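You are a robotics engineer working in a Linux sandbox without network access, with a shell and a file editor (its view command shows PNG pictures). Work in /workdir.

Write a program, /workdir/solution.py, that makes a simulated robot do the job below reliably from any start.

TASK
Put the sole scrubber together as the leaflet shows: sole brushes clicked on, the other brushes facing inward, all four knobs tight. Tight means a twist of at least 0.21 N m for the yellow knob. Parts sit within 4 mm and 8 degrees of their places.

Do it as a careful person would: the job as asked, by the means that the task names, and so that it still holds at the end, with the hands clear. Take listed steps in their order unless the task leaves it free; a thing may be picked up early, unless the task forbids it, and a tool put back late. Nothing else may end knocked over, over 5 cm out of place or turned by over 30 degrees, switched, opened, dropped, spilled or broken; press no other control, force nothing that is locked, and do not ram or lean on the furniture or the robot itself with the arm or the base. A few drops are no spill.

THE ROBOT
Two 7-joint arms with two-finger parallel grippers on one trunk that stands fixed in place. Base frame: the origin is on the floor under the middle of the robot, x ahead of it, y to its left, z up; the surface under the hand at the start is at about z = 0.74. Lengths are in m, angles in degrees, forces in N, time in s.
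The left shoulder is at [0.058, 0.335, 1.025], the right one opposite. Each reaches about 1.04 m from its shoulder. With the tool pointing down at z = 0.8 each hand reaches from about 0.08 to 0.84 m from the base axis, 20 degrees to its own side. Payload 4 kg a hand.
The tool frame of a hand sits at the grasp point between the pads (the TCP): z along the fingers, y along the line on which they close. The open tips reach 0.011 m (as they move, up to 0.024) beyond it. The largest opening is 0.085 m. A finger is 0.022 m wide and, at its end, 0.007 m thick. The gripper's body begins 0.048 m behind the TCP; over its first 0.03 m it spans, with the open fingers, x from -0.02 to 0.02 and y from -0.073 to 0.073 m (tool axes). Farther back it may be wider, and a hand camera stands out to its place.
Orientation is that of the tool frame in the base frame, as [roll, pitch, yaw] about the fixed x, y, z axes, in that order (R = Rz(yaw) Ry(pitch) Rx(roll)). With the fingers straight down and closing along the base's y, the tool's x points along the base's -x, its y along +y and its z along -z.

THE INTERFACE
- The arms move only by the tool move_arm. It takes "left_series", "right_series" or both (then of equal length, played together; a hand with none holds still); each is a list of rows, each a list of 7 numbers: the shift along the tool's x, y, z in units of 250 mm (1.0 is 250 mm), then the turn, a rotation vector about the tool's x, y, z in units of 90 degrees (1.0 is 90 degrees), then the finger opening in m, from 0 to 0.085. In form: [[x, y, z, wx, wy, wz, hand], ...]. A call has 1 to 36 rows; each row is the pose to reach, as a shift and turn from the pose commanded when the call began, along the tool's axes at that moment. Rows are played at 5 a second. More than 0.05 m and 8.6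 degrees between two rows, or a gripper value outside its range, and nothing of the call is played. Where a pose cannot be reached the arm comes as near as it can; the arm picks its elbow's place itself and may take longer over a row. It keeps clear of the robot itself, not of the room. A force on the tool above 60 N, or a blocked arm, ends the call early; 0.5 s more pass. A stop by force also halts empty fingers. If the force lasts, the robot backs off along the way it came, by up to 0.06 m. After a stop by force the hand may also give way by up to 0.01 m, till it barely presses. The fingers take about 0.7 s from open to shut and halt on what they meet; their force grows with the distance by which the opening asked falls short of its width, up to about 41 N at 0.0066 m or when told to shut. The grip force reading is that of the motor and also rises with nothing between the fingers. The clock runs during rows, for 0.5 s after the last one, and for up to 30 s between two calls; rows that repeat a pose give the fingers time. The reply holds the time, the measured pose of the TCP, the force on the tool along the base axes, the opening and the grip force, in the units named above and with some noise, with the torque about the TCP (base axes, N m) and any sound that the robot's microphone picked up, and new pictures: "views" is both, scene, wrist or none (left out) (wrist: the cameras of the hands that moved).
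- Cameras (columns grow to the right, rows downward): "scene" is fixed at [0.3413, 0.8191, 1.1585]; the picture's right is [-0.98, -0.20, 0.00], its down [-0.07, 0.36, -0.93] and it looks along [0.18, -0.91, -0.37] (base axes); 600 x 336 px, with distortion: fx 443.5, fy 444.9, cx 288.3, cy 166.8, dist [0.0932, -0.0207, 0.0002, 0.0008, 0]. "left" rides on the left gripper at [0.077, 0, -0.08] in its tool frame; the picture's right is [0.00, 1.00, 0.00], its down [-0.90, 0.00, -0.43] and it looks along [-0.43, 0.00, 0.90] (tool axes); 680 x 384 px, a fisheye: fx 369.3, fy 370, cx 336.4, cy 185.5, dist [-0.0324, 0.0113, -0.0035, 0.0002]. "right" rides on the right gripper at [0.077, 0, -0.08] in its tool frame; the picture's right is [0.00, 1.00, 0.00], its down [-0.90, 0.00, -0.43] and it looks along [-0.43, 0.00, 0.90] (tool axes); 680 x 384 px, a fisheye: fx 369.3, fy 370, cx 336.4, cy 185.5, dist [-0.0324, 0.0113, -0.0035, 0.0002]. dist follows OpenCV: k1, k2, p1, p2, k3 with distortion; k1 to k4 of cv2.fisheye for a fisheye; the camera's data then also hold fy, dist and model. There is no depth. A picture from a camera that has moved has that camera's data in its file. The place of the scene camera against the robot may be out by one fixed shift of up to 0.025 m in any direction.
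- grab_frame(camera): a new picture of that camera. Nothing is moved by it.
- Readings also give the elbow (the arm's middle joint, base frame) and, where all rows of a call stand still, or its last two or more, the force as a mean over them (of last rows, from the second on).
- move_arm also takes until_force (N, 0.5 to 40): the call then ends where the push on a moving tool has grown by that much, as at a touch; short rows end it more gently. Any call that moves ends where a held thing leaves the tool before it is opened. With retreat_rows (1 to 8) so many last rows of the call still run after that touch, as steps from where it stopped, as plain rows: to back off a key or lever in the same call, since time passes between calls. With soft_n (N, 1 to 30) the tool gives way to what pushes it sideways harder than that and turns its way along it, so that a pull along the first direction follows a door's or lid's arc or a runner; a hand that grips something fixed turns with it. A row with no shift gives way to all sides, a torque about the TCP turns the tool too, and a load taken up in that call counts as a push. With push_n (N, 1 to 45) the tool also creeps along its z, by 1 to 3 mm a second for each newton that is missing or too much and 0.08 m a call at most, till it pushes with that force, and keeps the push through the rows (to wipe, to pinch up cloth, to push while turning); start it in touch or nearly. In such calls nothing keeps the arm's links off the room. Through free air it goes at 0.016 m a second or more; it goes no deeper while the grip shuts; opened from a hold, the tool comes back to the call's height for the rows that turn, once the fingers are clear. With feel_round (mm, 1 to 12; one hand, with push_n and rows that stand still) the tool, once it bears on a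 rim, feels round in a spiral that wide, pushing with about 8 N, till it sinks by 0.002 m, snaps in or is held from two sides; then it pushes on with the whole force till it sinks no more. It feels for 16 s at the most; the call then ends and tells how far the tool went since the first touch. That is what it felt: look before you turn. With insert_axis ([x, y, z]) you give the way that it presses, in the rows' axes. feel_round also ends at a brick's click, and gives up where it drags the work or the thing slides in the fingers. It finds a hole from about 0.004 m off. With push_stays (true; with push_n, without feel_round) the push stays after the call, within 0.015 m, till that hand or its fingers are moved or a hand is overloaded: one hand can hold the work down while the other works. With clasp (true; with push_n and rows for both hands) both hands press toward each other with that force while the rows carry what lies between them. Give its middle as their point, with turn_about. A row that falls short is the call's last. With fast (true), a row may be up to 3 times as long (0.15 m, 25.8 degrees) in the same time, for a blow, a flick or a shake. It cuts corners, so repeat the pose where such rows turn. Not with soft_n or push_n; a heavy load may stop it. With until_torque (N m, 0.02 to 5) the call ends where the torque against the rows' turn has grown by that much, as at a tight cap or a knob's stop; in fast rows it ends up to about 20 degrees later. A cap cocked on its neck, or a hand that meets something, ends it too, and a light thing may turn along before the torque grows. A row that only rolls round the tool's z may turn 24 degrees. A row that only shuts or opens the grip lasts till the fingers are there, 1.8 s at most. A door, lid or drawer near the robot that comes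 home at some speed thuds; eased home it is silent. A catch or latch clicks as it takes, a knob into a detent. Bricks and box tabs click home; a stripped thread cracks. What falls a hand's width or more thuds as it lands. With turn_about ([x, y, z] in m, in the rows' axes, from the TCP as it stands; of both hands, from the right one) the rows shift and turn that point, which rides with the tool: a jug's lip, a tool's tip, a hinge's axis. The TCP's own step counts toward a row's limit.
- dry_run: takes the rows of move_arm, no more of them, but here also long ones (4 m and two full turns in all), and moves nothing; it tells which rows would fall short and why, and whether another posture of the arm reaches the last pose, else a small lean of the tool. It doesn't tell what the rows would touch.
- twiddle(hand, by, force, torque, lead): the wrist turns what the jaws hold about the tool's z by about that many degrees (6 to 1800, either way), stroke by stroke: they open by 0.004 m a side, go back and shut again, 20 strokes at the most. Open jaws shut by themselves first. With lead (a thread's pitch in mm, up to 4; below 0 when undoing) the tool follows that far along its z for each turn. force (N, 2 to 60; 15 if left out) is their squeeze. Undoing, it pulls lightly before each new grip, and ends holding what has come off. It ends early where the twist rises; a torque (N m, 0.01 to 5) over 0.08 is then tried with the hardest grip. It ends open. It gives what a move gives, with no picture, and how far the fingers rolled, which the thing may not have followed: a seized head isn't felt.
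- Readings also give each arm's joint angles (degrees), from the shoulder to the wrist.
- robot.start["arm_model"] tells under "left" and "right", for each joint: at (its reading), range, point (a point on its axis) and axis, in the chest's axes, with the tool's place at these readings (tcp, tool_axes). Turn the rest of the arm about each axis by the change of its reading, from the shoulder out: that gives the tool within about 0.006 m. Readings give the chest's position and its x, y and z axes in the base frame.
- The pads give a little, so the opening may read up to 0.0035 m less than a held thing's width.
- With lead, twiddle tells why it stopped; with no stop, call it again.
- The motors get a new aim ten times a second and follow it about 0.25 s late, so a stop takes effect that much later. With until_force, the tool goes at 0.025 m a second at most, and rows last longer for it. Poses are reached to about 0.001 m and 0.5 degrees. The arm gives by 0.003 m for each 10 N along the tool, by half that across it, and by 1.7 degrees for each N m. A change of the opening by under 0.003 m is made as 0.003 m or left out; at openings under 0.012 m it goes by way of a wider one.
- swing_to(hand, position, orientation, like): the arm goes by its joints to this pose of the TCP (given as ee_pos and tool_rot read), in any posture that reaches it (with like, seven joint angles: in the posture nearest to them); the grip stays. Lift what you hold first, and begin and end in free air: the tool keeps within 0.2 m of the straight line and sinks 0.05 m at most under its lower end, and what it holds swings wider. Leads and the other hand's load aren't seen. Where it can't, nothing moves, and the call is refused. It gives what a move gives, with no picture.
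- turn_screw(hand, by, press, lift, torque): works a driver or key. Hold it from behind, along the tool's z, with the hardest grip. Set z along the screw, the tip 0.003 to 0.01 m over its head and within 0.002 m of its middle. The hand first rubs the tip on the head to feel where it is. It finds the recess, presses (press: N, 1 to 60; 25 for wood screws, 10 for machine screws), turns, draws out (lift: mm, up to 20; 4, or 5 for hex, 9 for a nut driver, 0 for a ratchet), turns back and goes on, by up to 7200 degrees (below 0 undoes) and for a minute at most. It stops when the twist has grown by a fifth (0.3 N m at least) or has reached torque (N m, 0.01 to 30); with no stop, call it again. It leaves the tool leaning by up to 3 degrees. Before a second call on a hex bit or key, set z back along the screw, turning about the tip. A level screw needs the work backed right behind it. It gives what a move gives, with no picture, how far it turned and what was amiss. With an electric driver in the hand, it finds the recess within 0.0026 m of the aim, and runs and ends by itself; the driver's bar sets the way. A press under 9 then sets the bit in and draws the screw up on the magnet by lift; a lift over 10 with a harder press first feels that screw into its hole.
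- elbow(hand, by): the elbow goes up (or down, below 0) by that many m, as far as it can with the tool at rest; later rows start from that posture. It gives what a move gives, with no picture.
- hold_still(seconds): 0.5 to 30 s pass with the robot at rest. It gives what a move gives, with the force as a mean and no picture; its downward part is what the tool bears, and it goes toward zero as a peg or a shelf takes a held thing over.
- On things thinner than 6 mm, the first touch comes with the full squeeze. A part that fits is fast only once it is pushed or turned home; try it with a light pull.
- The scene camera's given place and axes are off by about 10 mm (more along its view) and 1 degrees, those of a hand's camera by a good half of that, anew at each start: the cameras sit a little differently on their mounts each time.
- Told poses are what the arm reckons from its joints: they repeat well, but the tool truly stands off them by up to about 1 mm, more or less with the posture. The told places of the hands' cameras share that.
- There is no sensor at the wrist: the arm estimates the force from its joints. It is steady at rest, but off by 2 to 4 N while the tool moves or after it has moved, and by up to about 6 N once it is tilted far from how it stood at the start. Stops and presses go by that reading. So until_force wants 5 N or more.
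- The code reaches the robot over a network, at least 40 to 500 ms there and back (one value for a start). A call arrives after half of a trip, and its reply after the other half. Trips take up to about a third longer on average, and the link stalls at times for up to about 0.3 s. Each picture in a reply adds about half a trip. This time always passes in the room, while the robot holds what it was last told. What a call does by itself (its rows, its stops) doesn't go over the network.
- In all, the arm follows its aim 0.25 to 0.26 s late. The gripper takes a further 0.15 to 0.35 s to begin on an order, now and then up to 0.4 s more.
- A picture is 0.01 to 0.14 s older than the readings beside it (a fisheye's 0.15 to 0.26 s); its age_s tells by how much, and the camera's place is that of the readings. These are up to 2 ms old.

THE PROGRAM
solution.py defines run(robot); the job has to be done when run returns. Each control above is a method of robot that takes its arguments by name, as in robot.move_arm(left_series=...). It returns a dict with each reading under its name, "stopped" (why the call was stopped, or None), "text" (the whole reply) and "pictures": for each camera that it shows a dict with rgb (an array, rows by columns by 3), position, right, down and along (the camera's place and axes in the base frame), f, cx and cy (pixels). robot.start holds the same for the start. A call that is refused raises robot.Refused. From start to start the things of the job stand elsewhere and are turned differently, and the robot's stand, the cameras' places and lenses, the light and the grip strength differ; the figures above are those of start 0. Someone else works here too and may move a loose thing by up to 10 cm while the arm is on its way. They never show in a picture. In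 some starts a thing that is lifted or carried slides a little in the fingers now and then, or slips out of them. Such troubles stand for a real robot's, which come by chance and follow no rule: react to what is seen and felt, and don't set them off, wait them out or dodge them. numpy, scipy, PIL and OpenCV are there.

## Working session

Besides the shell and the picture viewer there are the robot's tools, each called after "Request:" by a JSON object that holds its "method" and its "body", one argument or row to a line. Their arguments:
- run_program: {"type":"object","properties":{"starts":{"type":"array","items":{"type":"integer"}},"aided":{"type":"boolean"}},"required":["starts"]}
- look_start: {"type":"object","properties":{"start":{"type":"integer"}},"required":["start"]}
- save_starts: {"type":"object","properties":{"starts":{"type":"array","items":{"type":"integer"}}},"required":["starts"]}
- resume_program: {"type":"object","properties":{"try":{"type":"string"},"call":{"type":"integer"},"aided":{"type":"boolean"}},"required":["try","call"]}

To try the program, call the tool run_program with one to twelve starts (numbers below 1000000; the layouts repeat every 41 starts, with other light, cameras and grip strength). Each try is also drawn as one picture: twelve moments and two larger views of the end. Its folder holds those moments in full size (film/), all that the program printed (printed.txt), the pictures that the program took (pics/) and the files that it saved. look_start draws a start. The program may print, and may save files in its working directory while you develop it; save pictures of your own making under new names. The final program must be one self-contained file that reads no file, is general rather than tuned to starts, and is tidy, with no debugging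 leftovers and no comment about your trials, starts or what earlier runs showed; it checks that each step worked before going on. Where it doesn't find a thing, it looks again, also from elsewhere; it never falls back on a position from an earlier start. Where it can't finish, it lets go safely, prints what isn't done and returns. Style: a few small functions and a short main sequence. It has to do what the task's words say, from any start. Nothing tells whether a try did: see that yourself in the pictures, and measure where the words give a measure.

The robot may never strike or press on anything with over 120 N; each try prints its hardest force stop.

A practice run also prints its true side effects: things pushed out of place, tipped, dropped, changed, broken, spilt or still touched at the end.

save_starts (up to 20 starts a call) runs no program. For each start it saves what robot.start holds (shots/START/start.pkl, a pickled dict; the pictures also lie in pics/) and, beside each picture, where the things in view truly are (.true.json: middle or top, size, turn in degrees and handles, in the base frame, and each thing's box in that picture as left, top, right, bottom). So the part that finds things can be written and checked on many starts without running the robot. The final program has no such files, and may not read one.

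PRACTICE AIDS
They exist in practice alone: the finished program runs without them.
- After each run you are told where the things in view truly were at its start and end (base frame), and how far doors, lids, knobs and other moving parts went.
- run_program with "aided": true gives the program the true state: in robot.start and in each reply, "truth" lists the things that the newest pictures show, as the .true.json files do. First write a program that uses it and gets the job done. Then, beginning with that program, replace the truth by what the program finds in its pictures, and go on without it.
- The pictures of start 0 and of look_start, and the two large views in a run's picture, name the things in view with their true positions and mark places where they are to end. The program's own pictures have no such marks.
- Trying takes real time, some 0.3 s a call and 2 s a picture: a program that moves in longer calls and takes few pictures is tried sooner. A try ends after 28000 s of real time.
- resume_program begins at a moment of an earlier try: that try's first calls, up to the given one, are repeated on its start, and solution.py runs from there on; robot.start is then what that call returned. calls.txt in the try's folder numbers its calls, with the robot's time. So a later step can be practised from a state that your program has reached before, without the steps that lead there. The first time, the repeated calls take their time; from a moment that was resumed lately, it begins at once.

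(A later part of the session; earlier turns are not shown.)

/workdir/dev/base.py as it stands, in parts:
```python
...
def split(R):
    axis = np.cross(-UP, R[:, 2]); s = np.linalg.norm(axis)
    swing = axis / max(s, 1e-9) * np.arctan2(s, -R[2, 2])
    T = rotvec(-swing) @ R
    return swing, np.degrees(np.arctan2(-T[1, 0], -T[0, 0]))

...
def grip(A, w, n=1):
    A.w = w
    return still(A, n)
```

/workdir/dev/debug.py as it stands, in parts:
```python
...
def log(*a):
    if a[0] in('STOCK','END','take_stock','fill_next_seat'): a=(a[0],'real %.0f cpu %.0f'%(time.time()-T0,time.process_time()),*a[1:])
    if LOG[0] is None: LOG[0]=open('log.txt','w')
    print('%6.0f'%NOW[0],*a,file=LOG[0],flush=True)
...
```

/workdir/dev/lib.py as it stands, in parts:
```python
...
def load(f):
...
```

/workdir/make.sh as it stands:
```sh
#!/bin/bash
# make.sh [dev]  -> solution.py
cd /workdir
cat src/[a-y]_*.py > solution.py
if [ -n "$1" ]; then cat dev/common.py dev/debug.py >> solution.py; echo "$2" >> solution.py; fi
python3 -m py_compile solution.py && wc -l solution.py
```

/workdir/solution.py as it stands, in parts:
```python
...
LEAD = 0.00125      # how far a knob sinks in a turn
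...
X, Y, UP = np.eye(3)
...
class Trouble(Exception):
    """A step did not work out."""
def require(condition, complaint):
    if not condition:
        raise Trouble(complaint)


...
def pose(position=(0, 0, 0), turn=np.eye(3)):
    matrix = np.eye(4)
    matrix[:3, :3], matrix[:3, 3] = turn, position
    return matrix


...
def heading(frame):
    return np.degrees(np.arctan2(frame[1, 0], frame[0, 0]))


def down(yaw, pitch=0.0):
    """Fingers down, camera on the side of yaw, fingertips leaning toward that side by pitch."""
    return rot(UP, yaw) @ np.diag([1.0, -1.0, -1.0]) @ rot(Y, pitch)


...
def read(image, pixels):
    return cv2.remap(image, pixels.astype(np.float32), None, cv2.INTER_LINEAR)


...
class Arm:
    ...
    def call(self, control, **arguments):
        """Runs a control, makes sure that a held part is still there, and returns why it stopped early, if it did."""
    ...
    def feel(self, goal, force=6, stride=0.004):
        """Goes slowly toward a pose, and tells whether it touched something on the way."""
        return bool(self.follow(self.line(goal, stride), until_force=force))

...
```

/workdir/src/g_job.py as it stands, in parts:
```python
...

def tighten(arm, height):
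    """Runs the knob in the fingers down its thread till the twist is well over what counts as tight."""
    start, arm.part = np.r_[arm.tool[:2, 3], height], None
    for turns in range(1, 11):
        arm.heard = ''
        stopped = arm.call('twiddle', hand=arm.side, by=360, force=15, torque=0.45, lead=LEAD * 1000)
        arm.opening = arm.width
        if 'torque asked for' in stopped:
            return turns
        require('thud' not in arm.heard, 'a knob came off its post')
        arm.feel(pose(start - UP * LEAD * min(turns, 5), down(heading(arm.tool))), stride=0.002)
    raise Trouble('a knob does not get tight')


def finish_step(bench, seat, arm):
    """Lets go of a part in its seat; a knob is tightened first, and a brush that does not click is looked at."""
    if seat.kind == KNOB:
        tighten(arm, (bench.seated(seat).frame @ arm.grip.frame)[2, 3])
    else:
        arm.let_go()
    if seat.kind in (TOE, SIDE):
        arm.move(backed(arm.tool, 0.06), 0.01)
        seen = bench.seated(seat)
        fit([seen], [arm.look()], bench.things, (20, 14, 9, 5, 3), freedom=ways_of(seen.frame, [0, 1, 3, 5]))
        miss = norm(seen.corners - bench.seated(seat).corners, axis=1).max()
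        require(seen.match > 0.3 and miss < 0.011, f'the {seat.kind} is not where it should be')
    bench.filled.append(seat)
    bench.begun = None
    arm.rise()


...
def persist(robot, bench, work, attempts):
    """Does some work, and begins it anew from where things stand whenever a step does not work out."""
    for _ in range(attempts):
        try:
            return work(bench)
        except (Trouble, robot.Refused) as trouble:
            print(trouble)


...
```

```bash
cd /workdir && python3 - <<'E'
p='src/g_job.py'; s=open(p).read()
old=s[s.index('def tighten'):s.index('def finish_step')]
new='''def tighten(arm, height):
    """Runs the knob in the fingers down its thread till the twist is well over what counts as tight.

    The thread is some six turns long, so a stop that comes much sooner is tried again with a fresh grip."""
    start, arm.part = np.r_[arm.tool[:2, 3], height], None
    for turns in range(1, 11):
        arm.heard = ''
        stopped = arm.call('twiddle', hand=arm.side, by=360, force=15, torque=0.45, lead=LEAD * 1000)
        arm.opening = arm.width
        if 'torque asked for' in stopped and turns >= 5:
            return
        require('thud' not in arm.heard, 'a knob came off its post')
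        arm.feel(pose(start - UP * LEAD * min(turns, 5), down(heading(arm.tool))), stride=0.002)
    raise Trouble('a knob does not get tight')


'''
s=s.replace(old,new)
s=s.replace("except (Trouble, robot.Refused) as trouble:","except (Trouble, robot.Refused, ValueError, cv2.error) as trouble:")
open(p,'w').write(s)
E
./make.sh; cp -r src dev/src_v5; python3 -m pyflakes solution.py 2>&1 | head; awk 'length>135' solution.py | wc -l; grep -n "print\|open(\|pickle\|truth" solution.py; python3 - <<'E'
import ast,re
s=open('/workdir/solution.py').read(); t=ast.parse(s)
names=[n.name for n in ast.walk(t) if isinstance(n,(ast.FunctionDef,ast.ClassDef))]+[x.id for n in t.body if isinstance(n,ast.Assign) for tt in n.targets for x in ast.walk(tt) if isinstance(x,ast.Name)]+[a.name for n in t.body if isinstance(n,(ast.Import,ast.ImportFrom)) for a in n.names]
print('unused',[n for n in names if len(re.findall(r'\b'+re.escape(n)+r'\b',s))<2])
print(sorted([(n.end_lineno-n.lineno+1,n.name) for n in ast.walk(t) if isinstance(n,ast.FunctionDef)])[-6:])
E
grep -h "twidd" runs/042_start45/log.txt | sed -n 6,7p | cut -c1-330
```

```text
1540 solution.py
python3.13: No module named pyflakes
0
1533:            print(trouble)
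1540:    print('Not done: ' + ', '.join(seat.kind for seat in bench.unfilled) if bench.unfilled else 'The scrubber is together.')
unused []
[(19, 'hand_over'), (20, 'find'), (20, 'sightings'), (24, 'sort_colours'), (26, 'mount'), (31, 'fit')]
  1085    #372 twidd r {'by': 360} [0.5898, -0.1182, 0.8613] [180, 0, -1] w 0.0422 F [0, -2, 1] J [0, 0, -22]  ['fingers rolled: 360.0', 'strokes: 4']
  1100    #374 twidd r {'by': 360} [0.5897, -0.1183, 0.8603] [-180, 0, -24] w 0.0422 F [0, -1, 1] J [6, -5, -42] the twist at the wrist rose to the torque asked for ['fingers rolled: 11.0', 'strokes: 2']
```

Request:
{"method": "run_program", "body": {
  "starts": [30,31,32,33,34]
}}

```text
start 30: the program ran to its end; ended at 1695 s after 460 calls; force stops 0; side effects: none; picture: runs/047_start30/film.png
truly, at the start (base frame, m): scrubber base middle [0.566, -0.061, 0.792], turned -89.0 degrees; red toe brush middle [0.504, 0.165, 0.786], turned -90.0 degrees; blue side brush middle [0.651, -0.219, 0.76], turned -89.0 degrees; blue side brush middle [0.653, -0.355, 0.76], turned -43.0 degrees; spacer sleeve middle [0.381, 0.052, 0.759], turned -65.0 degrees; spacer sleeve middle [0.62, 0.211, 0.759], turned -173.0 degrees; spacer sleeve middle [0.417, -0.195, 0.759], turned -95.0 degrees; spacer sleeve middle [0.542, -0.359, 0.759], turned 101.0 degrees; black sole brush middle [0.65, 0.093, 0.758], turned -88.0 degrees; cream sole brush middle [0.754, 0.221, 0.758], turned 85.0 degrees; black sole brush middle [0.641, 0.16, 0.758], turned -83.0 degrees; yellow knob middle [0.442, 0.123, 0.75], turned 74.0 degrees; yellow knob middle [0.447, 0.227, 0.75], turned -148.0 degrees; yellow knob middle [0.543, -0.29, 0.75], turned -124.0 degrees; yellow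 knob middle [0.755, -0.022, 0.75], turned -73.0 degrees; red tape gun middle [0.547, 0.374, 0.769], turned 10.0 degrees
truly, at the end (base frame, m): scrubber base middle [0.566, -0.061, 0.792], turned -89.0 degrees; red toe brush middle [0.65, -0.061, 0.8], turned -89.0 degrees; blue side brush middle [0.554, 0.019, 0.813], turned -89.0 degrees; blue side brush middle [0.556, -0.142, 0.813], turned 91.0 degrees; spacer sleeve middle [0.501, 0.032, 0.773], turned -35.0 degrees; spacer sleeve middle [0.606, 0.033, 0.773], turned 95.0 degrees; spacer sleeve middle [0.504, -0.156, 0.773], turned 146.0 degrees; spacer sleeve middle [0.608, -0.155, 0.773], turned 74.0 degrees; black sole brush middle [0.554, -0.015, 0.772], turned -89.0 degrees; cream sole brush middle [0.554, -0.062, 0.772], turned 91.0 degrees; black sole brush middle [0.555, -0.109, 0.772], turned 91.0 degrees; yellow knob middle [0.501, 0.032, 0.843], turned 37.0 degrees; yellow knob middle [0.605, 0.033, 0.843], turned -86.0 degrees; yellow knob middle [0.608, -0.155, 0.843], turned -84.0 degrees; yellow knob middle [0.504, -0.156, 0.843], turned -146.0 degrees; brown carton right bottom flap middle [0.458, 0.57, 0.744], turned to -0.0 degrees (shut 90.0, open 0.0)
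truly, parts that move: brown carton right bottom flap turns from 90 (shut) to 0 (open) degrees: -0 at the start, -0 to -0 on the way, -0 at the end
the black sole brush is not where it was
The scrubber is together.

start 31: the program ran to its end; ended at 1641 s after 431 calls; force stops 0; side effects: none; picture: runs/047_start31/film.png
truly, at the start (base frame, m): scrubber base middle [0.719, 0.02, 0.792], turned -92.0 degrees; red toe brush middle [0.594, 0.267, 0.782], turned 93.0 degrees; blue side brush middle [0.743, -0.145, 0.76], turned -95.0 degrees; blue side brush middle [0.723, -0.312, 0.76], turned 64.0 degrees; spacer sleeve middle [0.522, 0.152, 0.759], turned 173.0 degrees; spacer sleeve middle [0.512, 0.106, 0.759], turned -143.0 degrees; spacer sleeve middle [0.483, -0.189, 0.759], turned 104.0 degrees; spacer sleeve middle [0.488, 0.053, 0.759], turned 65.0 degrees; black sole brush middle [0.723, 0.179, 0.758], turned -91.0 degrees; cream sole brush middle [0.728, 0.313, 0.758], turned -82.0 degrees; black sole brush middle [0.731, 0.242, 0.758], turned -98.0 degrees; yellow knob middle [0.463, 0.16, 0.75], turned 84.0 degrees; yellow knob middle [0.534, 0.325, 0.75], turned -22.0 degrees; yellow knob middle [0.545, -0.01, 0.75], turned -156.0 degrees; yellow knob middle [0.584, -0.171, 0.75], turned 114.0 degrees
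truly, at the end (base frame, m): scrubber base middle [0.657, 0.023, 0.792], turned -93.0 degrees; red toe brush middle [0.737, 0.019, 0.8], turned -93.0 degrees; blue side brush middle [0.649, 0.104, 0.813], turned -93.0 degrees; blue side brush middle [0.641, -0.058, 0.813], turned 87.0 degrees; spacer sleeve middle [0.597, 0.12, 0.773], turned 141.0 degrees; spacer sleeve middle [0.702, 0.115, 0.773], turned -147.0 degrees; spacer sleeve middle [0.693, -0.073, 0.773], turned 12.0 degrees; spacer sleeve middle [0.588, -0.068, 0.773], turned -177.0 degrees; black sole brush middle [0.647, 0.07, 0.772], turned -93.0 degrees; cream sole brush middle [0.645, 0.023, 0.772], turned -93.0 degrees; black sole brush middle [0.643, -0.024, 0.772], turned -93.0 degrees; yellow knob middle [0.589, -0.068, 0.843], turned -110.0 degrees; yellow knob middle [0.701, 0.115, 0.843], turned -29.0 degrees; yellow knob middle [0.597, 0.119, 0.843], turned -88.0 degrees; yellow knob middle [0.693, -0.073, 0.843], turned 92.0 degrees; short white post middle [0.615, -0.51, 0.764], turned 90.0 degrees
truly, parts that move: brown carton right bottom flap turns from 90 (shut) to 0 (open) degrees: -0 at the start, -0 to -0 on the way, -0 at the end
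The scrubber is together.

start 32: the program ran to its end; ended at 1586 s after 425 calls; force stops 0; side effects: none; picture: runs/047_start32/film.png
truly, at the start (base frame, m): scrubber base middle [0.666, 0.002, 0.792], turned -90.0 degrees; red toe brush middle [0.436, 0.179, 0.757], turned -64.0 degrees; blue side brush middle [0.47, -0.263, 0.76], turned 41.0 degrees; blue side brush middle [0.604, -0.259, 0.76], turned -176.0 degrees; spacer sleeve middle [0.434, -0.065, 0.759], turned 49.0 degrees; spacer sleeve middle [0.431, 0.084, 0.759], turned 10.0 degrees; spacer sleeve middle [0.506, -0.16, 0.759], turned 111.0 degrees; spacer sleeve middle [0.505, -0.065, 0.759], turned -116.0 degrees; black sole brush middle [0.634, 0.163, 0.758], turned -97.0 degrees; cream sole brush middle [0.689, 0.322, 0.758], turned 107.0 degrees; black sole brush middle [0.676, 0.234, 0.758], turned -88.0 degrees; yellow knob middle [0.446, 0.242, 0.75], turned -94.0 degrees; yellow knob middle [0.504, 0.326, 0.75], turned 21.0 degrees; yellow knob middle [0.489, 0.02, 0.75], turned -26.0 degrees; yellow knob middle [0.444, -0.152, 0.75], turned -28.0 degrees; red tape gun middle [0.597, 0.474, 0.769], turned 10.0 degrees
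truly, at the end (base frame, m): scrubber base middle [0.666, 0.002, 0.792], turned -90.0 degrees; red toe brush middle [0.749, 0.001, 0.8], turned -90.0 degrees; blue side brush middle [0.653, -0.079, 0.813], turned 90.0 degrees; blue side brush middle [0.654, 0.083, 0.813], turned -90.0 degrees; spacer sleeve middle [0.603, 0.096, 0.773], turned -41.0 degrees; spacer sleeve middle [0.706, -0.092, 0.773], turned -81.0 degrees; spacer sleeve middle [0.602, -0.093, 0.773], turned 79.0 degrees; spacer sleeve middle [0.707, 0.096, 0.773], turned 124.0 degrees; black sole brush middle [0.654, -0.045, 0.772], turned 90.0 degrees; cream sole brush middle [0.654, 0.002, 0.772], turned 90.0 degrees; black sole brush middle [0.654, 0.049, 0.772], turned -90.0 degrees; yellow knob middle [0.602, 0.096, 0.843], turned -28.0 degrees; yellow knob middle [0.706, 0.096, 0.843], turned 34.0 degrees; yellow knob middle [0.706, -0.092, 0.843], turned -146.0 degrees; yellow knob middle [0.602, -0.092, 0.843], turned -144.0 degrees; short white post middle [0.565, -0.51, 0.764], turned 90.0 degrees
truly, parts that move: brown carton right bottom flap turns from 90 (shut) to 0 (open) degrees: -0 at the start, -0 to -0 on the way, -0 at the end
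The scrubber is together.

start 33: the program ran to its end; ended at 1743 s after 490 calls; force stops 0; side effects: none; picture: runs/047_start33/film.png
truly, at the start (base frame, m): scrubber base middle [0.593, 0.082, 0.792], turned -86.0 degrees; red toe brush middle [0.375, 0.015, 0.756], turned -71.0 degrees; blue side brush middle [0.605, -0.093, 0.76], turned -87.0 degrees; blue side brush middle [0.668, -0.186, 0.76], turned 107.0 degrees; spacer sleeve middle [0.417, 0.288, 0.759], turned 124.0 degrees; spacer sleeve middle [0.366, 0.275, 0.759], turned -94.0 degrees; spacer sleeve middle [0.371, -0.123, 0.759], turned 48.0 degrees; spacer sleeve middle [0.379, -0.172, 0.759], turned 134.0 degrees; black sole brush middle [0.649, 0.242, 0.758], turned -94.0 degrees; cream sole brush middle [0.626, 0.381, 0.758], turned -76.0 degrees; black sole brush middle [0.66, 0.31, 0.758], turned -90.0 degrees; yellow knob middle [0.451, 0.363, 0.75], turned 36.0 degrees; yellow knob middle [0.397, 0.153, 0.75], turned 44.0 degrees; yellow knob middle [0.51, -0.192, 0.75], turned 144.0 degrees; yellow knob middle [0.425, -0.123, 0.75], turned -81.0 degrees
truly, at the end (base frame, m): scrubber base middle [0.593, 0.082, 0.792], turned -86.0 degrees; red toe brush middle [0.673, 0.087, 0.8], turned -86.0 degrees; blue side brush middle [0.576, 0.162, 0.813], turned -86.0 degrees; blue side brush middle [0.586, 0.0, 0.813], turned 94.0 degrees; spacer sleeve middle [0.536, -0.016, 0.773], turned 38.0 degrees; spacer sleeve middle [0.524, 0.172, 0.773], turned 179.0 degrees; spacer sleeve middle [0.639, -0.009, 0.773], turned -81.0 degrees; spacer sleeve middle [0.627, 0.178, 0.773], turned 49.0 degrees; black sole brush middle [0.578, 0.128, 0.772],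 turned -86.0 degrees; cream sole brush middle [0.581, 0.081, 0.772], turned -86.0 degrees; black sole brush middle [0.584, 0.034, 0.772], turned -86.0 degrees; yellow knob middle [0.523, 0.171, 0.843], turned 38.0 degrees; yellow knob middle [0.535, -0.016, 0.843], turned -85.0 degrees; yellow knob middle [0.639, -0.009, 0.843], turned 158.0 degrees; yellow knob middle [0.627, 0.178, 0.843], turned -28.0 degrees; short white post middle [0.515, -0.46, 0.764], turned 90.0 degrees
the sleeve slipped out of the fingers
The scrubber is together.

start 34: the program ran to its end; ended at 2009 s after 513 calls; force stops 0; side effects: none; picture: runs/047_start34/film.png
truly, at the start (base frame, m): scrubber base middle [0.61, -0.063, 0.792], turned -90.0 degrees; red toe brush middle [0.413, 0.227, 0.756], turned 3.0 degrees; blue side brush middle [0.593, -0.244, 0.76], turned 96.0 degrees; blue side brush middle [0.61, -0.328, 0.76], turned 95.0 degrees; spacer sleeve middle [0.425, 0.044, 0.759], turned 75.0 degrees; spacer sleeve middle [0.423, 0.093, 0.759], turned -162.0 degrees; spacer sleeve middle [0.416, -0.1, 0.759], turned 65.0 degrees; spacer sleeve middle [0.439, -0.037, 0.759], turned 132.0 degrees; black sole brush middle [0.568, 0.092, 0.758], turned 90.0 degrees; cream sole brush middle [0.811, 0.194, 0.758], turned 70.0 degrees; black sole brush middle [0.638, 0.155, 0.758], turned -88.0 degrees; yellow knob middle [0.363, 0.051, 0.75], turned 91.0 degrees; yellow knob middle [0.516, 0.248, 0.75], turned 155.0 degrees; yellow knob middle [0.448, -0.239, 0.75], turned 61.0 degrees; yellow knob middle [0.43, -0.306, 0.75], turned 159.0 degrees; red tape gun middle [0.547, 0.374, 0.769], turned 10.0 degrees
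truly, at the end (base frame, m): scrubber base middle [0.61, -0.063, 0.792], turned -90.0 degrees; red toe brush middle [0.694, -0.063, 0.8], turned -91.0 degrees; blue side brush middle [0.599, -0.144, 0.813], turned 90.0 degrees; blue side brush middle [0.6, 0.018, 0.813], turned -90.0 degrees; spacer sleeve middle [0.547, -0.157, 0.773], turned 13.0 degrees; spacer sleeve middle [0.651, 0.031, 0.773], turned 128.0 degrees; spacer sleeve middle [0.547, 0.032, 0.773], turned -22.0 degrees; spacer sleeve middle [0.65, -0.158, 0.773], turned 72.0 degrees; black sole brush middle [0.599, -0.11, 0.772], turned 90.0 degrees; cream sole brush middle [0.598, -0.063, 0.772], turned 90.0 degrees; black sole brush middle [0.599, -0.016, 0.772], turned -90.0 degrees; yellow knob middle [0.546, -0.157, 0.843], turned -24.0 degrees; yellow knob middle [0.651, 0.031, 0.843], turned -149.0 degrees; yellow knob middle [0.65, -0.157, 0.843], turned 96.0 degrees; yellow knob middle [0.547, 0.031, 0.843], turned 33.0 degrees; brown carton right bottom flap middle [0.458, 0.57, 0.744], turned to -0.0 degrees (shut 90.0, open 0.0)
truly, parts that move: brown carton right bottom flap turns from 90 (shut) to 0 (open) degrees: -0 at the start, -0 to -0 on the way, -0 at the end
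the sleeve slipped out of the fingers
The scrubber is together.
```

```bash
cd /workdir; ls runs/047_start34 | paste -sd' '; grep -i "twiddle" runs/047_start34/calls.txt | sed -n '6,7p' | cut -c1-400; grep -i -c "snap" runs/047_start34/calls.txt
```

```text
calls.txt film film.png pics printed.txt solution.py
397 1156.3 s twiddle
399 1180.2 s twiddle
0
```

View /workdir/runs/047_start34/film.png

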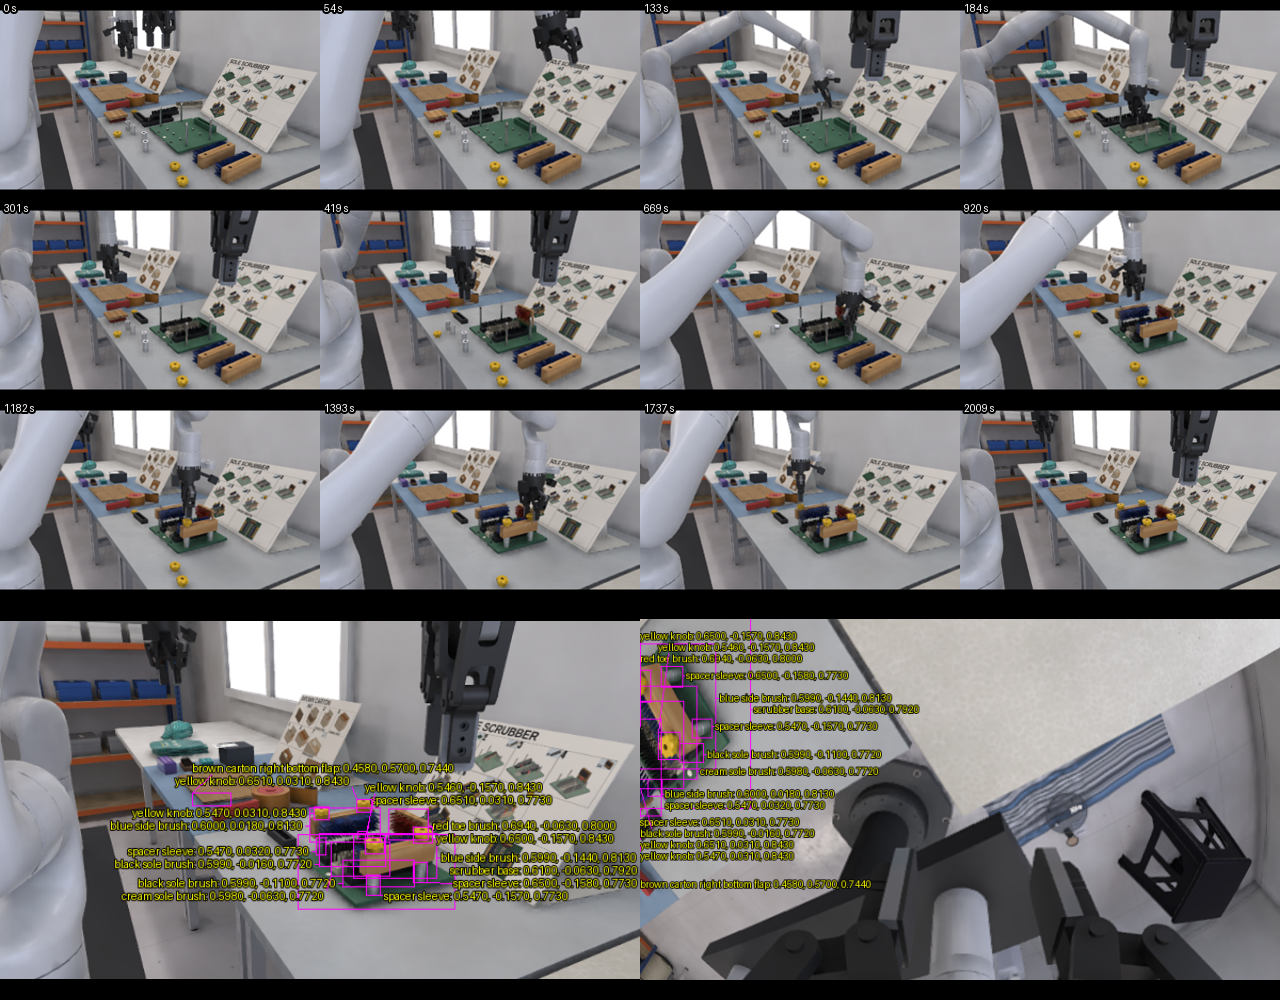

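```bash
cd /workdir && cat > dev/t16.py <<'E'
import pickle,glob,numpy as np
rows=[]
for d in sorted(glob.glob('/workdir/runs/04[2456]*')):
    P=pickle.load(open(d+'/pics.pkl','rb'))
    for p in P[::-1]:
        T={t['name']:t for t in p['truth'] or []}
        if 'red toe brush' in T and 'scrubber base' in T:
            b,t=T['scrubber base'],T['red toe brush']; a=np.radians(b['yaw']); R=np.array([[np.cos(a),np.sin(a),0],[-np.sin(a),np.cos(a),0],[0,0,1]])
            print(d[-7:],(R@(np.array(t['centre'])-b['centre'])*1000).round(1),'yaw',round(t['yaw']-b['yaw'],1),'tilt',t['tilt'],end=' | '); last=t; break
print(); print(last); print(b)
E
python3 dev/t16.py; ls start0/pics; python3 -c "
import json,glob
for f in glob.glob('/workdir/shots/0/pics/*scene*.true.json'):
    d=json.load(open(f)); print(type(d), d.keys() if isinstance(d,dict) else [x['name'] for x in d])"
```

```text
start43 [ 0.6 83.   8. ] yaw 0.0 tilt 0 | start45 [-1. 83.  8.] yaw 0.0 tilt 0 | start47 [-0.6 83.   8. ] yaw -1.0 tilt 0 | start48 [ 1. 81.  8.] yaw 0.0 tilt 5 | start49 [-1.6 83.6  8. ] yaw 0.0 tilt 0 | start50 [ 0.8 81.   8. ] yaw 0.0 tilt 5 | start52 [ 1.3 84.   8. ] yaw -1.0 tilt 0 | start53 [ 1. 84.  8.] yaw 0.0 tilt 0 | start54 [-1.8 81.2  8. ] yaw 0.0 tilt 5 | start55 [ 0.9 83.   8. ] yaw 0.0 tilt 0 | start56 [ 1.2 81.   8. ] yaw 0.0 tilt 4 | start58 [-0.7 81.2  8. ] yaw 0.0 tilt 5 | start59 [-1.2 80.1  8. ] yaw 0.0 tilt 4 | start60 [ 2.4 84.   8. ] yaw 0.0 tilt 0 | start61 [-0.4 83.   8. ] yaw -1.0 tilt 0 | start62 [-1. 83.  8.] yaw 0.0 tilt 0 | start64 [ 1.2 81.1  8. ] yaw 0.0 tilt 5 | start65 [-0.8 82.4  8. ] yaw 0.0 tilt 0 | start66 [-1.6 83.2  8. ] yaw 0.0 tilt 0 | start67 [ 1.3 83.   8. ] yaw 0.0 tilt 0 | start68 [-0.3 83.3  8. ] yaw 0.0 tilt 0 | start70 [ 0.8 81.   8. ] yaw 0.0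 tilt 5 | start83 [-0.8 83.4  8. ] yaw 0.0 tilt 0 | start85 [ 1. 83.  8.] yaw 0.0 tilt 0 | start92 [-0.3 83.1  8. ] yaw 0.0 tilt 0 | start97 [ 0.8 83.   8. ] yaw 0.0 tilt 0 | 
{'name': 'red toe brush', 'centre': [0.705, -0.074, 0.8], 'size': [0.09, 0.032, 0.085], 'yaw': -102.0, 'tilt': 0, 'foot_top_z': [0.758, 0.843]}
{'name': 'scrubber base', 'centre': [0.624, -0.056, 0.792], 'size': [0.225, 0.22, 0.104], 'yaw': -102.0, 'tilt': 0, 'foot_top_z': [0.74, 0.844]}
000_left.json
000_left.png
000_right.json
000_right.png
000_scene.json
000_scene.png
<class 'dict'> dict_keys(['time_s', 'things'])
```

```bash
cd /workdir && cat > dev/t17.py <<'E'
import pickle,glob,numpy as np,re
for d in sorted(glob.glob('/workdir/runs/04[2456]*')):
    P=pickle.load(open(d+'/pics.pkl','rb')); L=open(d+'/log.txt').read().split('\n')
    i=[k for k,l in enumerate(L) if 'SEATED toe' in l][-1]; n=int(re.search(r'pic(\d+)',L[i-1]).group(1))
    seq=[]
    for p in P[n:]:
        T={t['name']:t for t in p['truth'] or []}
        if 'red toe brush' in T and (not seq or seq[-1]!=T['red toe brush']['tilt']): seq.append(T['red toe brush']['tilt'])
    j=[k for k,l in enumerate(L[:i]) if 'SLID toe' in l][-1]
    rot=re.findall(r'\[(-?\d+), (-?\d+), (-?\d+)\] w ([\d.]+) F (\[[^\]]*\])',L[j-1])[0]
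    pre=[t for t in P[n-1]['truth'] if 'toe' in t['name']]
    print(d[-2:],seq,rot[:3],rot[4],L[j].split('True')[1],'round' if 'feel_round' in L[j-2] else '', 'yawbase',[t['yaw'] for t in P[n]['truth'] if 'base' in t['name']])
E
python3 dev/t17.py | sed "s/'//g; s/  */ /g"
```

```text
43 [0] (-179, 31, -91) [0, 1, 2] [-0.5 3.9 0. ] turn 1.6 round yawbase [-91.0]
45 [0] (180, 42, -89) [-1, 0, 4] [-0.5 0.1 -0.7] turn 0.6 yawbase [-89.0]
47 [0] (180, -20, 90) [0, 0, -1] [-2.3 2.5 -1.5] turn 0.4 round yawbase [-90.0]
48 [4, 5] (180, 20, -90) [1, 0, 2] [-0.2 1.3 0.9] turn 0.8 round yawbase [-90.0]
49 [0] (180, -19, 83) [-2, 1, 4] [-2.2 -0. 0.7] turn 0.4 round yawbase [-98.0]
50 [0, 5] (180, 39, -88) [0, 2, 1] [ 0.1 -3.6 -1.5] turn 0.7 round yawbase [-88.0]
52 [0] (180, -30, 81) [-1, -2, 1] [-2.4 0.5 -0.2] turn 1.3 round yawbase [-98.0]
53 [0] (179, 31, 89) [1, 0, 1] [-1.6 -0.1 -0.1] turn 1.2 round yawbase [-90.0]
54 [4, 5] (-180, 30, 93) [0, -2, 1] [-0.4 -0.6 -0.8] turn 0.5 yawbase [-87.0]
55 [0, 2, 0] (180, 43, -88) [-3, 1, 1] [-0.8 -3.2 -0.9] turn 1.8 round yawbase [-88.0]
56 [0, 4] (-180, 19, -102) [0, -2, 0] [ 0.2 1.8 -1.7] turn 1.2 round yawbase [-102.0]
58 [0, 5] (180, -10, 86) [0, 0, 2] [-1.3 -0.4 -0.5] turn 0.4 round yawbase [-94.0]
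59 [0, 4] (-180, 20, -88) [1, -2, 2] [-0.3 -0.1 -1.3] turn 0.7 yawbase [-88.0]
60 [0] (180, -30, 92) [-2, 0, 0] [-1.2 0.1 -0.6] turn 0.1 yawbase [-87.0]
61 [0] (180, -10, 87) [1, -2, -1] [-2.3 0.4 -1.2] turn 2.1 round yawbase [-91.0]
62 [0] (180, 1, -91) [-2, 1, 0] [-1. 1.7 -1.8] turn 1.3 round yawbase [-90.0]
64 [0, 4, 5] (180, 43, 88) [0, 0, 0] [-4.1 -0.7 -1.7] turn 1.2 round yawbase [-92.0]
65 [0] (178, 22, 94) [-1, 0, 1] [-3.6 0.5 -0.5] turn 2.2 round yawbase [-85.0]
66 [0] (-179, 15, 93) [-1, 1, 2] [-0.2 -1.4 0.2] turn 0.7 round yawbase [-87.0]
67 [0] (178, 31, 92) [-1, 0, 3] [-4.3 -0.1 -0.6] turn 1.4 round yawbase [-87.0]
68 [0] (-180, 42, -95) [-2, 1, 0] [ 0.1 1. -0.4] turn 0.2 yawbase [-95.0]
70 [0, 5] (179, 43, 91) [2, -2, 3] [-4.5 -1.2 1.2] turn 1.0 round yawbase [-88.0]
83 [0] (180, -29, 23) [1, -2, 0] [1.2 3.5 0.5] turn 1.3 round yawbase [-158.0]
85 [0] (-180, 47, -90) [0, 1, 0] [0.2 1.1 0.1] turn 0.5 yawbase [-90.0]
92 [0] (180, 31, -93) [1, 2, 2] [ 0. 0.6 -0. ] turn 0.7 yawbase [-93.0]
97 [0] (-180, 19, -102) [0, 0, 2] [-0. -0.8 -1.5] turn 0.9 yawbase [-102.0]
```

```bash
cd /workdir && cp solution.py /tmp/before.py && ./make.sh && cmp solution.py /tmp/before.py && wc -l solution.py && ls runs | tail -8
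```

```text
1540 solution.py
1540 solution.py
046_start85
046_start92
046_start97
047_start30
047_start31
047_start32
047_start33
047_start34
```

Request:
{"method": "run_program", "body": {
  "starts": [35,36,37,38,39,40]
}}

```text
start 35: the program ran to its end; ended at 2043 s after 546 calls; force stops 0; side effects: none; picture: runs/048_start35/film.png
truly, at the start (base frame, m): scrubber base middle [0.578, 0.08, 0.792], turned -90.0 degrees; red toe brush middle [0.421, 0.288, 0.756], turned -170.0 degrees; blue side brush middle [0.606, -0.087, 0.76], turned -90.0 degrees; blue side brush middle [0.581, -0.216, 0.76], turned 157.0 degrees; spacer sleeve middle [0.432, 0.199, 0.759], turned 57.0 degrees; spacer sleeve middle [0.447, -0.06, 0.759], turned 28.0 degrees; spacer sleeve middle [0.472, -0.204, 0.759], turned -118.0 degrees; spacer sleeve middle [0.351, -0.081, 0.759], turned -163.0 degrees; black sole brush middle [0.639, 0.236, 0.758], turned -92.0 degrees; cream sole brush middle [0.695, 0.376, 0.758], turned -84.0 degrees; black sole brush middle [0.742, 0.294, 0.758], turned -80.0 degrees; yellow knob middle [0.371, 0.056, 0.75], turned 123.0 degrees; yellow knob middle [0.429, 0.39, 0.75], turned -34.0 degrees; yellow knob middle [0.403, -0.153, 0.75], turned -40.0 degrees; yellow knob middle [0.471, -0.111, 0.75], turned 130.0 degrees; red tape gun middle [0.547, 0.524, 0.769], turned 10.0 degrees
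truly, at the end (base frame, m): scrubber base middle [0.578, 0.08, 0.792], turned -90.0 degrees; red toe brush middle [0.661, 0.079, 0.8], turned -90.0 degrees; blue side brush middle [0.565, 0.161, 0.813], turned -90.0 degrees; blue side brush middle [0.565, -0.001, 0.813], turned 90.0 degrees; spacer sleeve middle [0.515, 0.174, 0.773], turned 56.0 degrees; spacer sleeve middle [0.619, 0.174, 0.773], turned 27.0 degrees; spacer sleeve middle [0.618, -0.014, 0.773], turned -177.0 degrees; spacer sleeve middle [0.514, -0.015, 0.773], turned 107.0 degrees; black sole brush middle [0.566, 0.127, 0.772], turned -90.0 degrees; cream sole brush middle [0.566, 0.08, 0.772], turned -90.0 degrees; black sole brush middle [0.566, 0.033, 0.772], turned -90.0 degrees; yellow knob middle [0.618, -0.014, 0.843], turned -25.0 degrees; yellow knob middle [0.514, -0.014, 0.843], turned 31.0 degrees; yellow knob middle [0.514, 0.174, 0.843], turned 34.0 degrees; yellow knob middle [0.618, 0.174, 0.843], turned -146.0 degrees; short white post middle [0.515, -0.46, 0.764], turned 90.0 degrees
the black sole brush is not where it was
the side brush slipped out of the fingers
The scrubber is together.

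start 36: the program ran to its end; ended at 4211 s after 1358 calls; force stops 0; side effects: none; picture: runs/048_start36/film.png
truly, at the start (base frame, m): scrubber base middle [0.673, -0.121, 0.792], turned -91.0 degrees; red toe brush middle [0.579, 0.056, 0.782], turned 65.0 degrees; blue side brush middle [0.731, -0.288, 0.76], turned -93.0 degrees; blue side brush middle [0.803, -0.386, 0.76], turned -95.0 degrees; spacer sleeve middle [0.498, -0.018, 0.759], turned 7.0 degrees; spacer sleeve middle [0.502, 0.109, 0.759], turned 7.0 degrees; spacer sleeve middle [0.596, -0.382, 0.759], turned -178.0 degrees; spacer sleeve middle [0.654, -0.376, 0.759], turned -105.0 degrees; black sole brush middle [0.82, -0.055, 0.758], turned -178.0 degrees; cream sole brush middle [0.672, 0.189, 0.758], turned -96.0 degrees; black sole brush middle [0.79, 0.105, 0.758], turned -92.0 degrees; yellow knob middle [0.506, 0.188, 0.75], turned -35.0 degrees; yellow knob middle [0.488, 0.05, 0.75], turned -149.0 degrees; yellow knob middle [0.671, -0.437, 0.75], turned -20.0 degrees; yellow knob middle [0.554, -0.293, 0.75], turned -44.0 degrees; lace spool middle [0.635, -0.59, 0.752], turned 90.0 degrees
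truly, at the end (base frame, m): scrubber base middle [0.64, -0.13, 0.792], turned -89.0 degrees; red toe brush middle [0.723, -0.127, 0.8], turned -89.0 degrees; blue side brush middle [0.627, -0.05, 0.813], turned -89.0 degrees; blue side brush middle [0.631, -0.211, 0.813], turned 91.0 degrees; spacer sleeve middle [0.678, -0.035, 0.773], turned 127.0 degrees; spacer sleeve middle [0.575, -0.037, 0.773], turned -21.0 degrees; spacer sleeve middle [0.682, -0.223, 0.773], turned 92.0 degrees; spacer sleeve middle [0.578, -0.225, 0.773], turned -167.0 degrees; black sole brush middle [0.629, -0.177, 0.772], turned -89.0 degrees; cream sole brush middle [0.628, -0.13, 0.772], turned -89.0 degrees; black sole brush middle [0.627, -0.083, 0.772], turned -89.0 degrees; yellow knob middle [0.574, -0.038, 0.843], turned 31.0 degrees; yellow knob middle [0.578, -0.226, 0.843], turned 94.0 degrees; yellow knob middle [0.682, -0.223, 0.843], turned 33.0 degrees; yellow knob middle [0.678, -0.035, 0.843], turned -161.0 degrees; brown carton back bottom flap middle [0.554, 0.555, 0.751], turned to 0.0 degrees (shut 90.0, open 0.0)
truly, parts that move: brown carton back bottom flap turns from 90 (shut) to 0 (open) degrees: 0 at the start, 0 to 0 on the way, 0 at the end; brown carton right bottom flap turns from 90 (shut) to 0 (open) degrees: -0 at the start, -0 to -0 on the way, -0 at the end; brown carton back wall turns from 90 (shut) to 0 (open) degrees: 178 at the start, 178 to 178 on the way, 178 at the end
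it found no way there; nothing moved
it found no way there; nothing moved
it found no way there; nothing moved
it found no way there; nothing moved
it found no way there; nothing moved
it found no way there; nothing moved
it found no way there; nothing moved
it found no way there; nothing moved
it found no way there; nothing moved
it found no way there; nothing moved
the side brush is not where it was
the side brush did not come down as it should
The scrubber is together.

start 37: the program ran to its end; ended at 1728 s after 439 calls; force stops 0; side effects: none; picture: runs/048_start37/film.png
truly, at the start (base frame, m): scrubber base middle [0.64, 0.014, 0.792], turned 179.0 degrees; red toe brush middle [0.504, 0.265, 0.786], turned -90.0 degrees; blue side brush middle [0.627, -0.149, 0.76], turned -93.0 degrees; blue side brush middle [0.709, -0.286, 0.76], turned 11.0 degrees; spacer sleeve middle [0.415, 0.015, 0.759], turned 52.0 degrees; spacer sleeve middle [0.452, 0.171, 0.759], turned -53.0 degrees; spacer sleeve middle [0.447, 0.279, 0.759], turned 116.0 degrees; spacer sleeve middle [0.473, -0.129, 0.759], turned 33.0 degrees; black sole brush middle [0.647, 0.193, 0.758], turned 92.0 degrees; cream sole brush middle [0.649, 0.332, 0.758], turned -81.0 degrees; black sole brush middle [0.673, 0.257, 0.758], turned -99.0 degrees; yellow knob middle [0.437, -0.051, 0.75], turned -132.0 degrees; yellow knob middle [0.391, 0.349, 0.75], turned 158.0 degrees; yellow knob middle [0.492, -0.208, 0.75], turned -79.0 degrees; yellow knob middle [0.532, 0.176, 0.75], turned -49.0 degrees; red tape gun middle [0.547, 0.474, 0.769], turned 10.0 degrees
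truly, at the end (base frame, m): scrubber base middle [0.592, 0.001, 0.792], turned 171.0 degrees; red toe brush middle [0.58, -0.079, 0.8], turned 171.0 degrees; blue side brush middle [0.674, 0.0, 0.813], turned 171.0 degrees; blue side brush middle [0.514, 0.026, 0.813], turned -9.0 degrees; spacer sleeve middle [0.679, -0.053, 0.773], turned -104.0 degrees; spacer sleeve middle [0.509, 0.079, 0.773], turned -152.0 degrees; spacer sleeve middle [0.492, -0.024, 0.773], turned 142.0 degrees; black sole brush middle [0.64, 0.006, 0.772], turned -9.0 degrees; cream sole brush middle [0.594, 0.013, 0.772], turned 171.0 degrees; black sole brush middle [0.547, 0.02, 0.772], turned 171.0 degrees; yellow knob middle [0.695, 0.05, 0.843], turned 112.0 degrees; yellow knob middle [0.509, 0.079, 0.843], turned -63.0 degrees; yellow knob middle [0.679, -0.053, 0.843], turned 55.0 degrees; yellow knob middle [0.493, -0.024, 0.843], turned -125.0 degrees; short white post middle [0.515, -0.51, 0.764], turned 90.0 degrees; red tape gun middle [0.547, 0.474, 0.769], turned 10.0 degrees
The scrubber is together.

start 38: the program ran to its end; ended at 1776 s after 486 calls; force stops 0; side effects: none; picture: runs/048_start38/film.png
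truly, at the start (base frame, m): scrubber base middle [0.59, 0.023, 0.792], turned -88.0 degrees; red toe brush middle [0.498, 0.291, 0.77], turned 94.0 degrees; blue side brush middle [0.627, -0.145, 0.76], turned -94.0 degrees; blue side brush middle [0.6, -0.306, 0.76], turned -49.0 degrees; spacer sleeve middle [0.54, 0.341, 0.759], turned -29.0 degrees; spacer sleeve middle [0.635, 0.354, 0.759], turned 175.0 degrees; spacer sleeve middle [0.396, -0.078, 0.759], turned 107.0 degrees; spacer sleeve middle [0.443, -0.142, 0.759], turned 174.0 degrees; black sole brush middle [0.64, 0.199, 0.758], turned -91.0 degrees; cream sole brush middle [0.663, 0.307, 0.758], turned -85.0 degrees; black sole brush middle [0.638, 0.255, 0.758], turned -88.0 degrees; yellow knob middle [0.438, 0.186, 0.75], turned -115.0 degrees; yellow knob middle [0.384, 0.124, 0.75], turned 179.0 degrees; yellow knob middle [0.512, -0.203, 0.75], turned -77.0 degrees; yellow knob middle [0.371, -0.189, 0.75], turned -38.0 degrees; lace spool middle [0.535, -0.44, 0.752], turned 90.0 degrees
truly, at the end (base frame, m): scrubber base middle [0.59, 0.023, 0.792], turned -88.0 degrees; red toe brush middle [0.673, 0.026, 0.8], turned -88.0 degrees; blue side brush middle [0.575, 0.103, 0.813], turned -88.0 degrees; blue side brush middle [0.582, -0.058, 0.813], turned 92.0 degrees; spacer sleeve middle [0.523, 0.115, 0.773], turned -119.0 degrees; spacer sleeve middle [0.628, 0.118, 0.773], turned 87.0 degrees; spacer sleeve middle [0.529, -0.072, 0.773], turned 78.0 degrees; spacer sleeve middle [0.634, -0.07, 0.773], turned 117.0 degrees; black sole brush middle [0.577, 0.07, 0.772], turned -88.0 degrees; cream sole brush middle [0.578, 0.023, 0.772], turned -88.0 degrees; black sole brush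 middle [0.58, -0.024, 0.772], turned -88.0 degrees; yellow knob middle [0.524, 0.115, 0.843], turned -25.0 degrees; yellow knob middle [0.529, -0.073, 0.843], turned 37.0 degrees; yellow knob middle [0.633, -0.07, 0.843], turned -107.0 degrees; yellow knob middle [0.628, 0.118, 0.843], turned 35.0 degrees; short white post middle [0.515, -0.51, 0.764], turned 90.0 degrees
the fingers did not close on the toe brush as they should
The scrubber is together.

start 39: the program ran to its end; ended at 1724 s after 470 calls; force stops 0; side effects: none; picture: runs/048_start39/film.png
truly, at the start (base frame, m): scrubber base middle [0.677, 0.029, 0.792], turned -101.0 degrees; red toe brush middle [0.554, 0.265, 0.786], turned -90.0 degrees; blue side brush middle [0.618, -0.169, 0.76], turned -80.0 degrees; blue side brush middle [0.771, -0.306, 0.76], turned -149.0 degrees; spacer sleeve middle [0.46, -0.074, 0.759], turned -116.0 degrees; spacer sleeve middle [0.49, 0.091, 0.759], turned -46.0 degrees; spacer sleeve middle [0.511, -0.097, 0.759], turned -40.0 degrees; spacer sleeve middle [0.462, -0.131, 0.759], turned 90.0 degrees; black sole brush middle [0.66, 0.201, 0.758], turned -96.0 degrees; cream sole brush middle [0.867, 0.329, 0.758], turned 114.0 degrees; black sole brush middle [0.692, 0.29, 0.758], turned -113.0 degrees; yellow knob middle [0.492, 0.276, 0.75], turned 37.0 degrees; yellow knob middle [0.462, 0.167, 0.75], turned -176.0 degrees; yellow knob middle [0.46, -0.014, 0.75], turned 92.0 degrees; yellow knob middle [0.469, -0.188, 0.75], turned 135.0 degrees; lace spool middle [0.585, -0.44, 0.752], turned 90.0 degrees
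truly, at the end (base frame, m): scrubber base middle [0.655, 0.031, 0.792], turned -101.0 degrees; red toe brush middle [0.736, 0.015, 0.8], turned -101.0 degrees; blue side brush middle [0.628, -0.046, 0.813], turned 79.0 degrees; blue side brush middle [0.657, 0.113, 0.813], turned -101.0 degrees; spacer sleeve middle [0.712, 0.116, 0.773], turned 80.0 degrees; spacer sleeve middle [0.678, -0.069, 0.773], turned 64.0 degrees; spacer sleeve middle [0.61, 0.135, 0.773], turned 9.0 degrees; spacer sleeve middle [0.575, -0.05, 0.773], turned -132.0 degrees; black sole brush middle [0.652, 0.08, 0.772], turned -101.0 degrees; cream sole brush middle [0.643, 0.033, 0.772], turned 80.0 degrees; black sole brush middle [0.635, -0.013, 0.772], turned -101.0 degrees; yellow knob middle [0.712, 0.116, 0.843], turned 85.0 degrees; yellow knob middle [0.61, 0.135, 0.843], turned -97.0 degrees; yellow knob middle [0.575, -0.049, 0.843], turned -39.0 degrees; yellow knob middle [0.677, -0.069, 0.843], turned 141.0 degrees; short white post middle [0.565, -0.51, 0.764], turned 90.0 degrees
truly, parts that move: brown carton right bottom flap turns from 90 (shut) to 0 (open) degrees: -0 at the start, -0 to -0 on the way, -0 at the end
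the cream sole brush is not where it was
The scrubber is together.

start 40: the program ran to its end; ended at 1940 s after 546 calls; force stops 0; side effects: none; picture: runs/048_start40/film.png
truly, at the start (base frame, m): scrubber base middle [0.599, -0.086, 0.792], turned -92.0 degrees; red toe brush middle [0.497, 0.098, 0.757], turned 5.0 degrees; blue side brush middle [0.575, -0.277, 0.76], turned -89.0 degrees; blue side brush middle [0.604, -0.35, 0.76], turned 89.0 degrees; spacer sleeve middle [0.378, -0.088, 0.759], turned -166.0 degrees; spacer sleeve middle [0.381, -0.141, 0.759], turned 82.0 degrees; spacer sleeve middle [0.458, -0.264, 0.759], turned -99.0 degrees; spacer sleeve middle [0.385, -0.283, 0.759], turned -65.0 degrees; black sole brush middle [0.641, 0.091, 0.758], turned -88.0 degrees; cream sole brush middle [0.749, 0.238, 0.758], turned 78.0 degrees; black sole brush middle [0.65, 0.162, 0.758], turned -85.0 degrees; yellow knob middle [0.39, 0.229, 0.75], turned -177.0 degrees; yellow knob middle [0.448, 0.005, 0.75], turned 111.0 degrees; yellow knob middle [0.39, -0.386, 0.75], turned -127.0 degrees; yellow knob middle [0.445, -0.319, 0.75], turned 74.0 degrees; red tape gun middle [0.547, 0.374, 0.769], turned 10.0 degrees
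truly, at the end (base frame, m): scrubber base middle [0.599, -0.086, 0.792], turned -92.0 degrees; red toe brush middle [0.679, -0.089, 0.8], turned -92.0 degrees; blue side brush middle [0.589, -0.005, 0.813], turned -92.0 degrees; blue side brush middle [0.584, -0.167, 0.813], turned 88.0 degrees; spacer sleeve middle [0.643, 0.006, 0.773], turned 105.0 degrees; spacer sleeve middle [0.538, 0.01, 0.773], turned 110.0 degrees; spacer sleeve middle [0.635, -0.182, 0.773], turned -170.0 degrees; spacer sleeve middle [0.532, -0.179, 0.773], turned -101.0 degrees; black sole brush middle [0.585, -0.133, 0.772], turned -92.0 degrees; cream sole brush middle [0.587, -0.086, 0.772], turned 88.0 degrees; black sole brush middle [0.588, -0.039, 0.772], turned -92.0 degrees; yellow knob middle [0.636, -0.182, 0.843], turned 31.0 degrees; yellow knob middle [0.642, 0.006, 0.843], turned 32.0 degrees; yellow knob middle [0.538, 0.01, 0.843], turned 76.0 degrees; yellow knob middle [0.532, -0.178, 0.843], turned 152.0 degrees; brown carton right bottom flap middle [0.458, 0.57, 0.744], turned to -0.0 degrees (shut 90.0, open 0.0)
truly, parts that move: brown carton right bottom flap turns from 90 (shut) to 0 (open) degrees: -0 at the start, -0 to -0 on the way, -0 at the end
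the side brush slipped out of the fingers
The scrubber is together.
```

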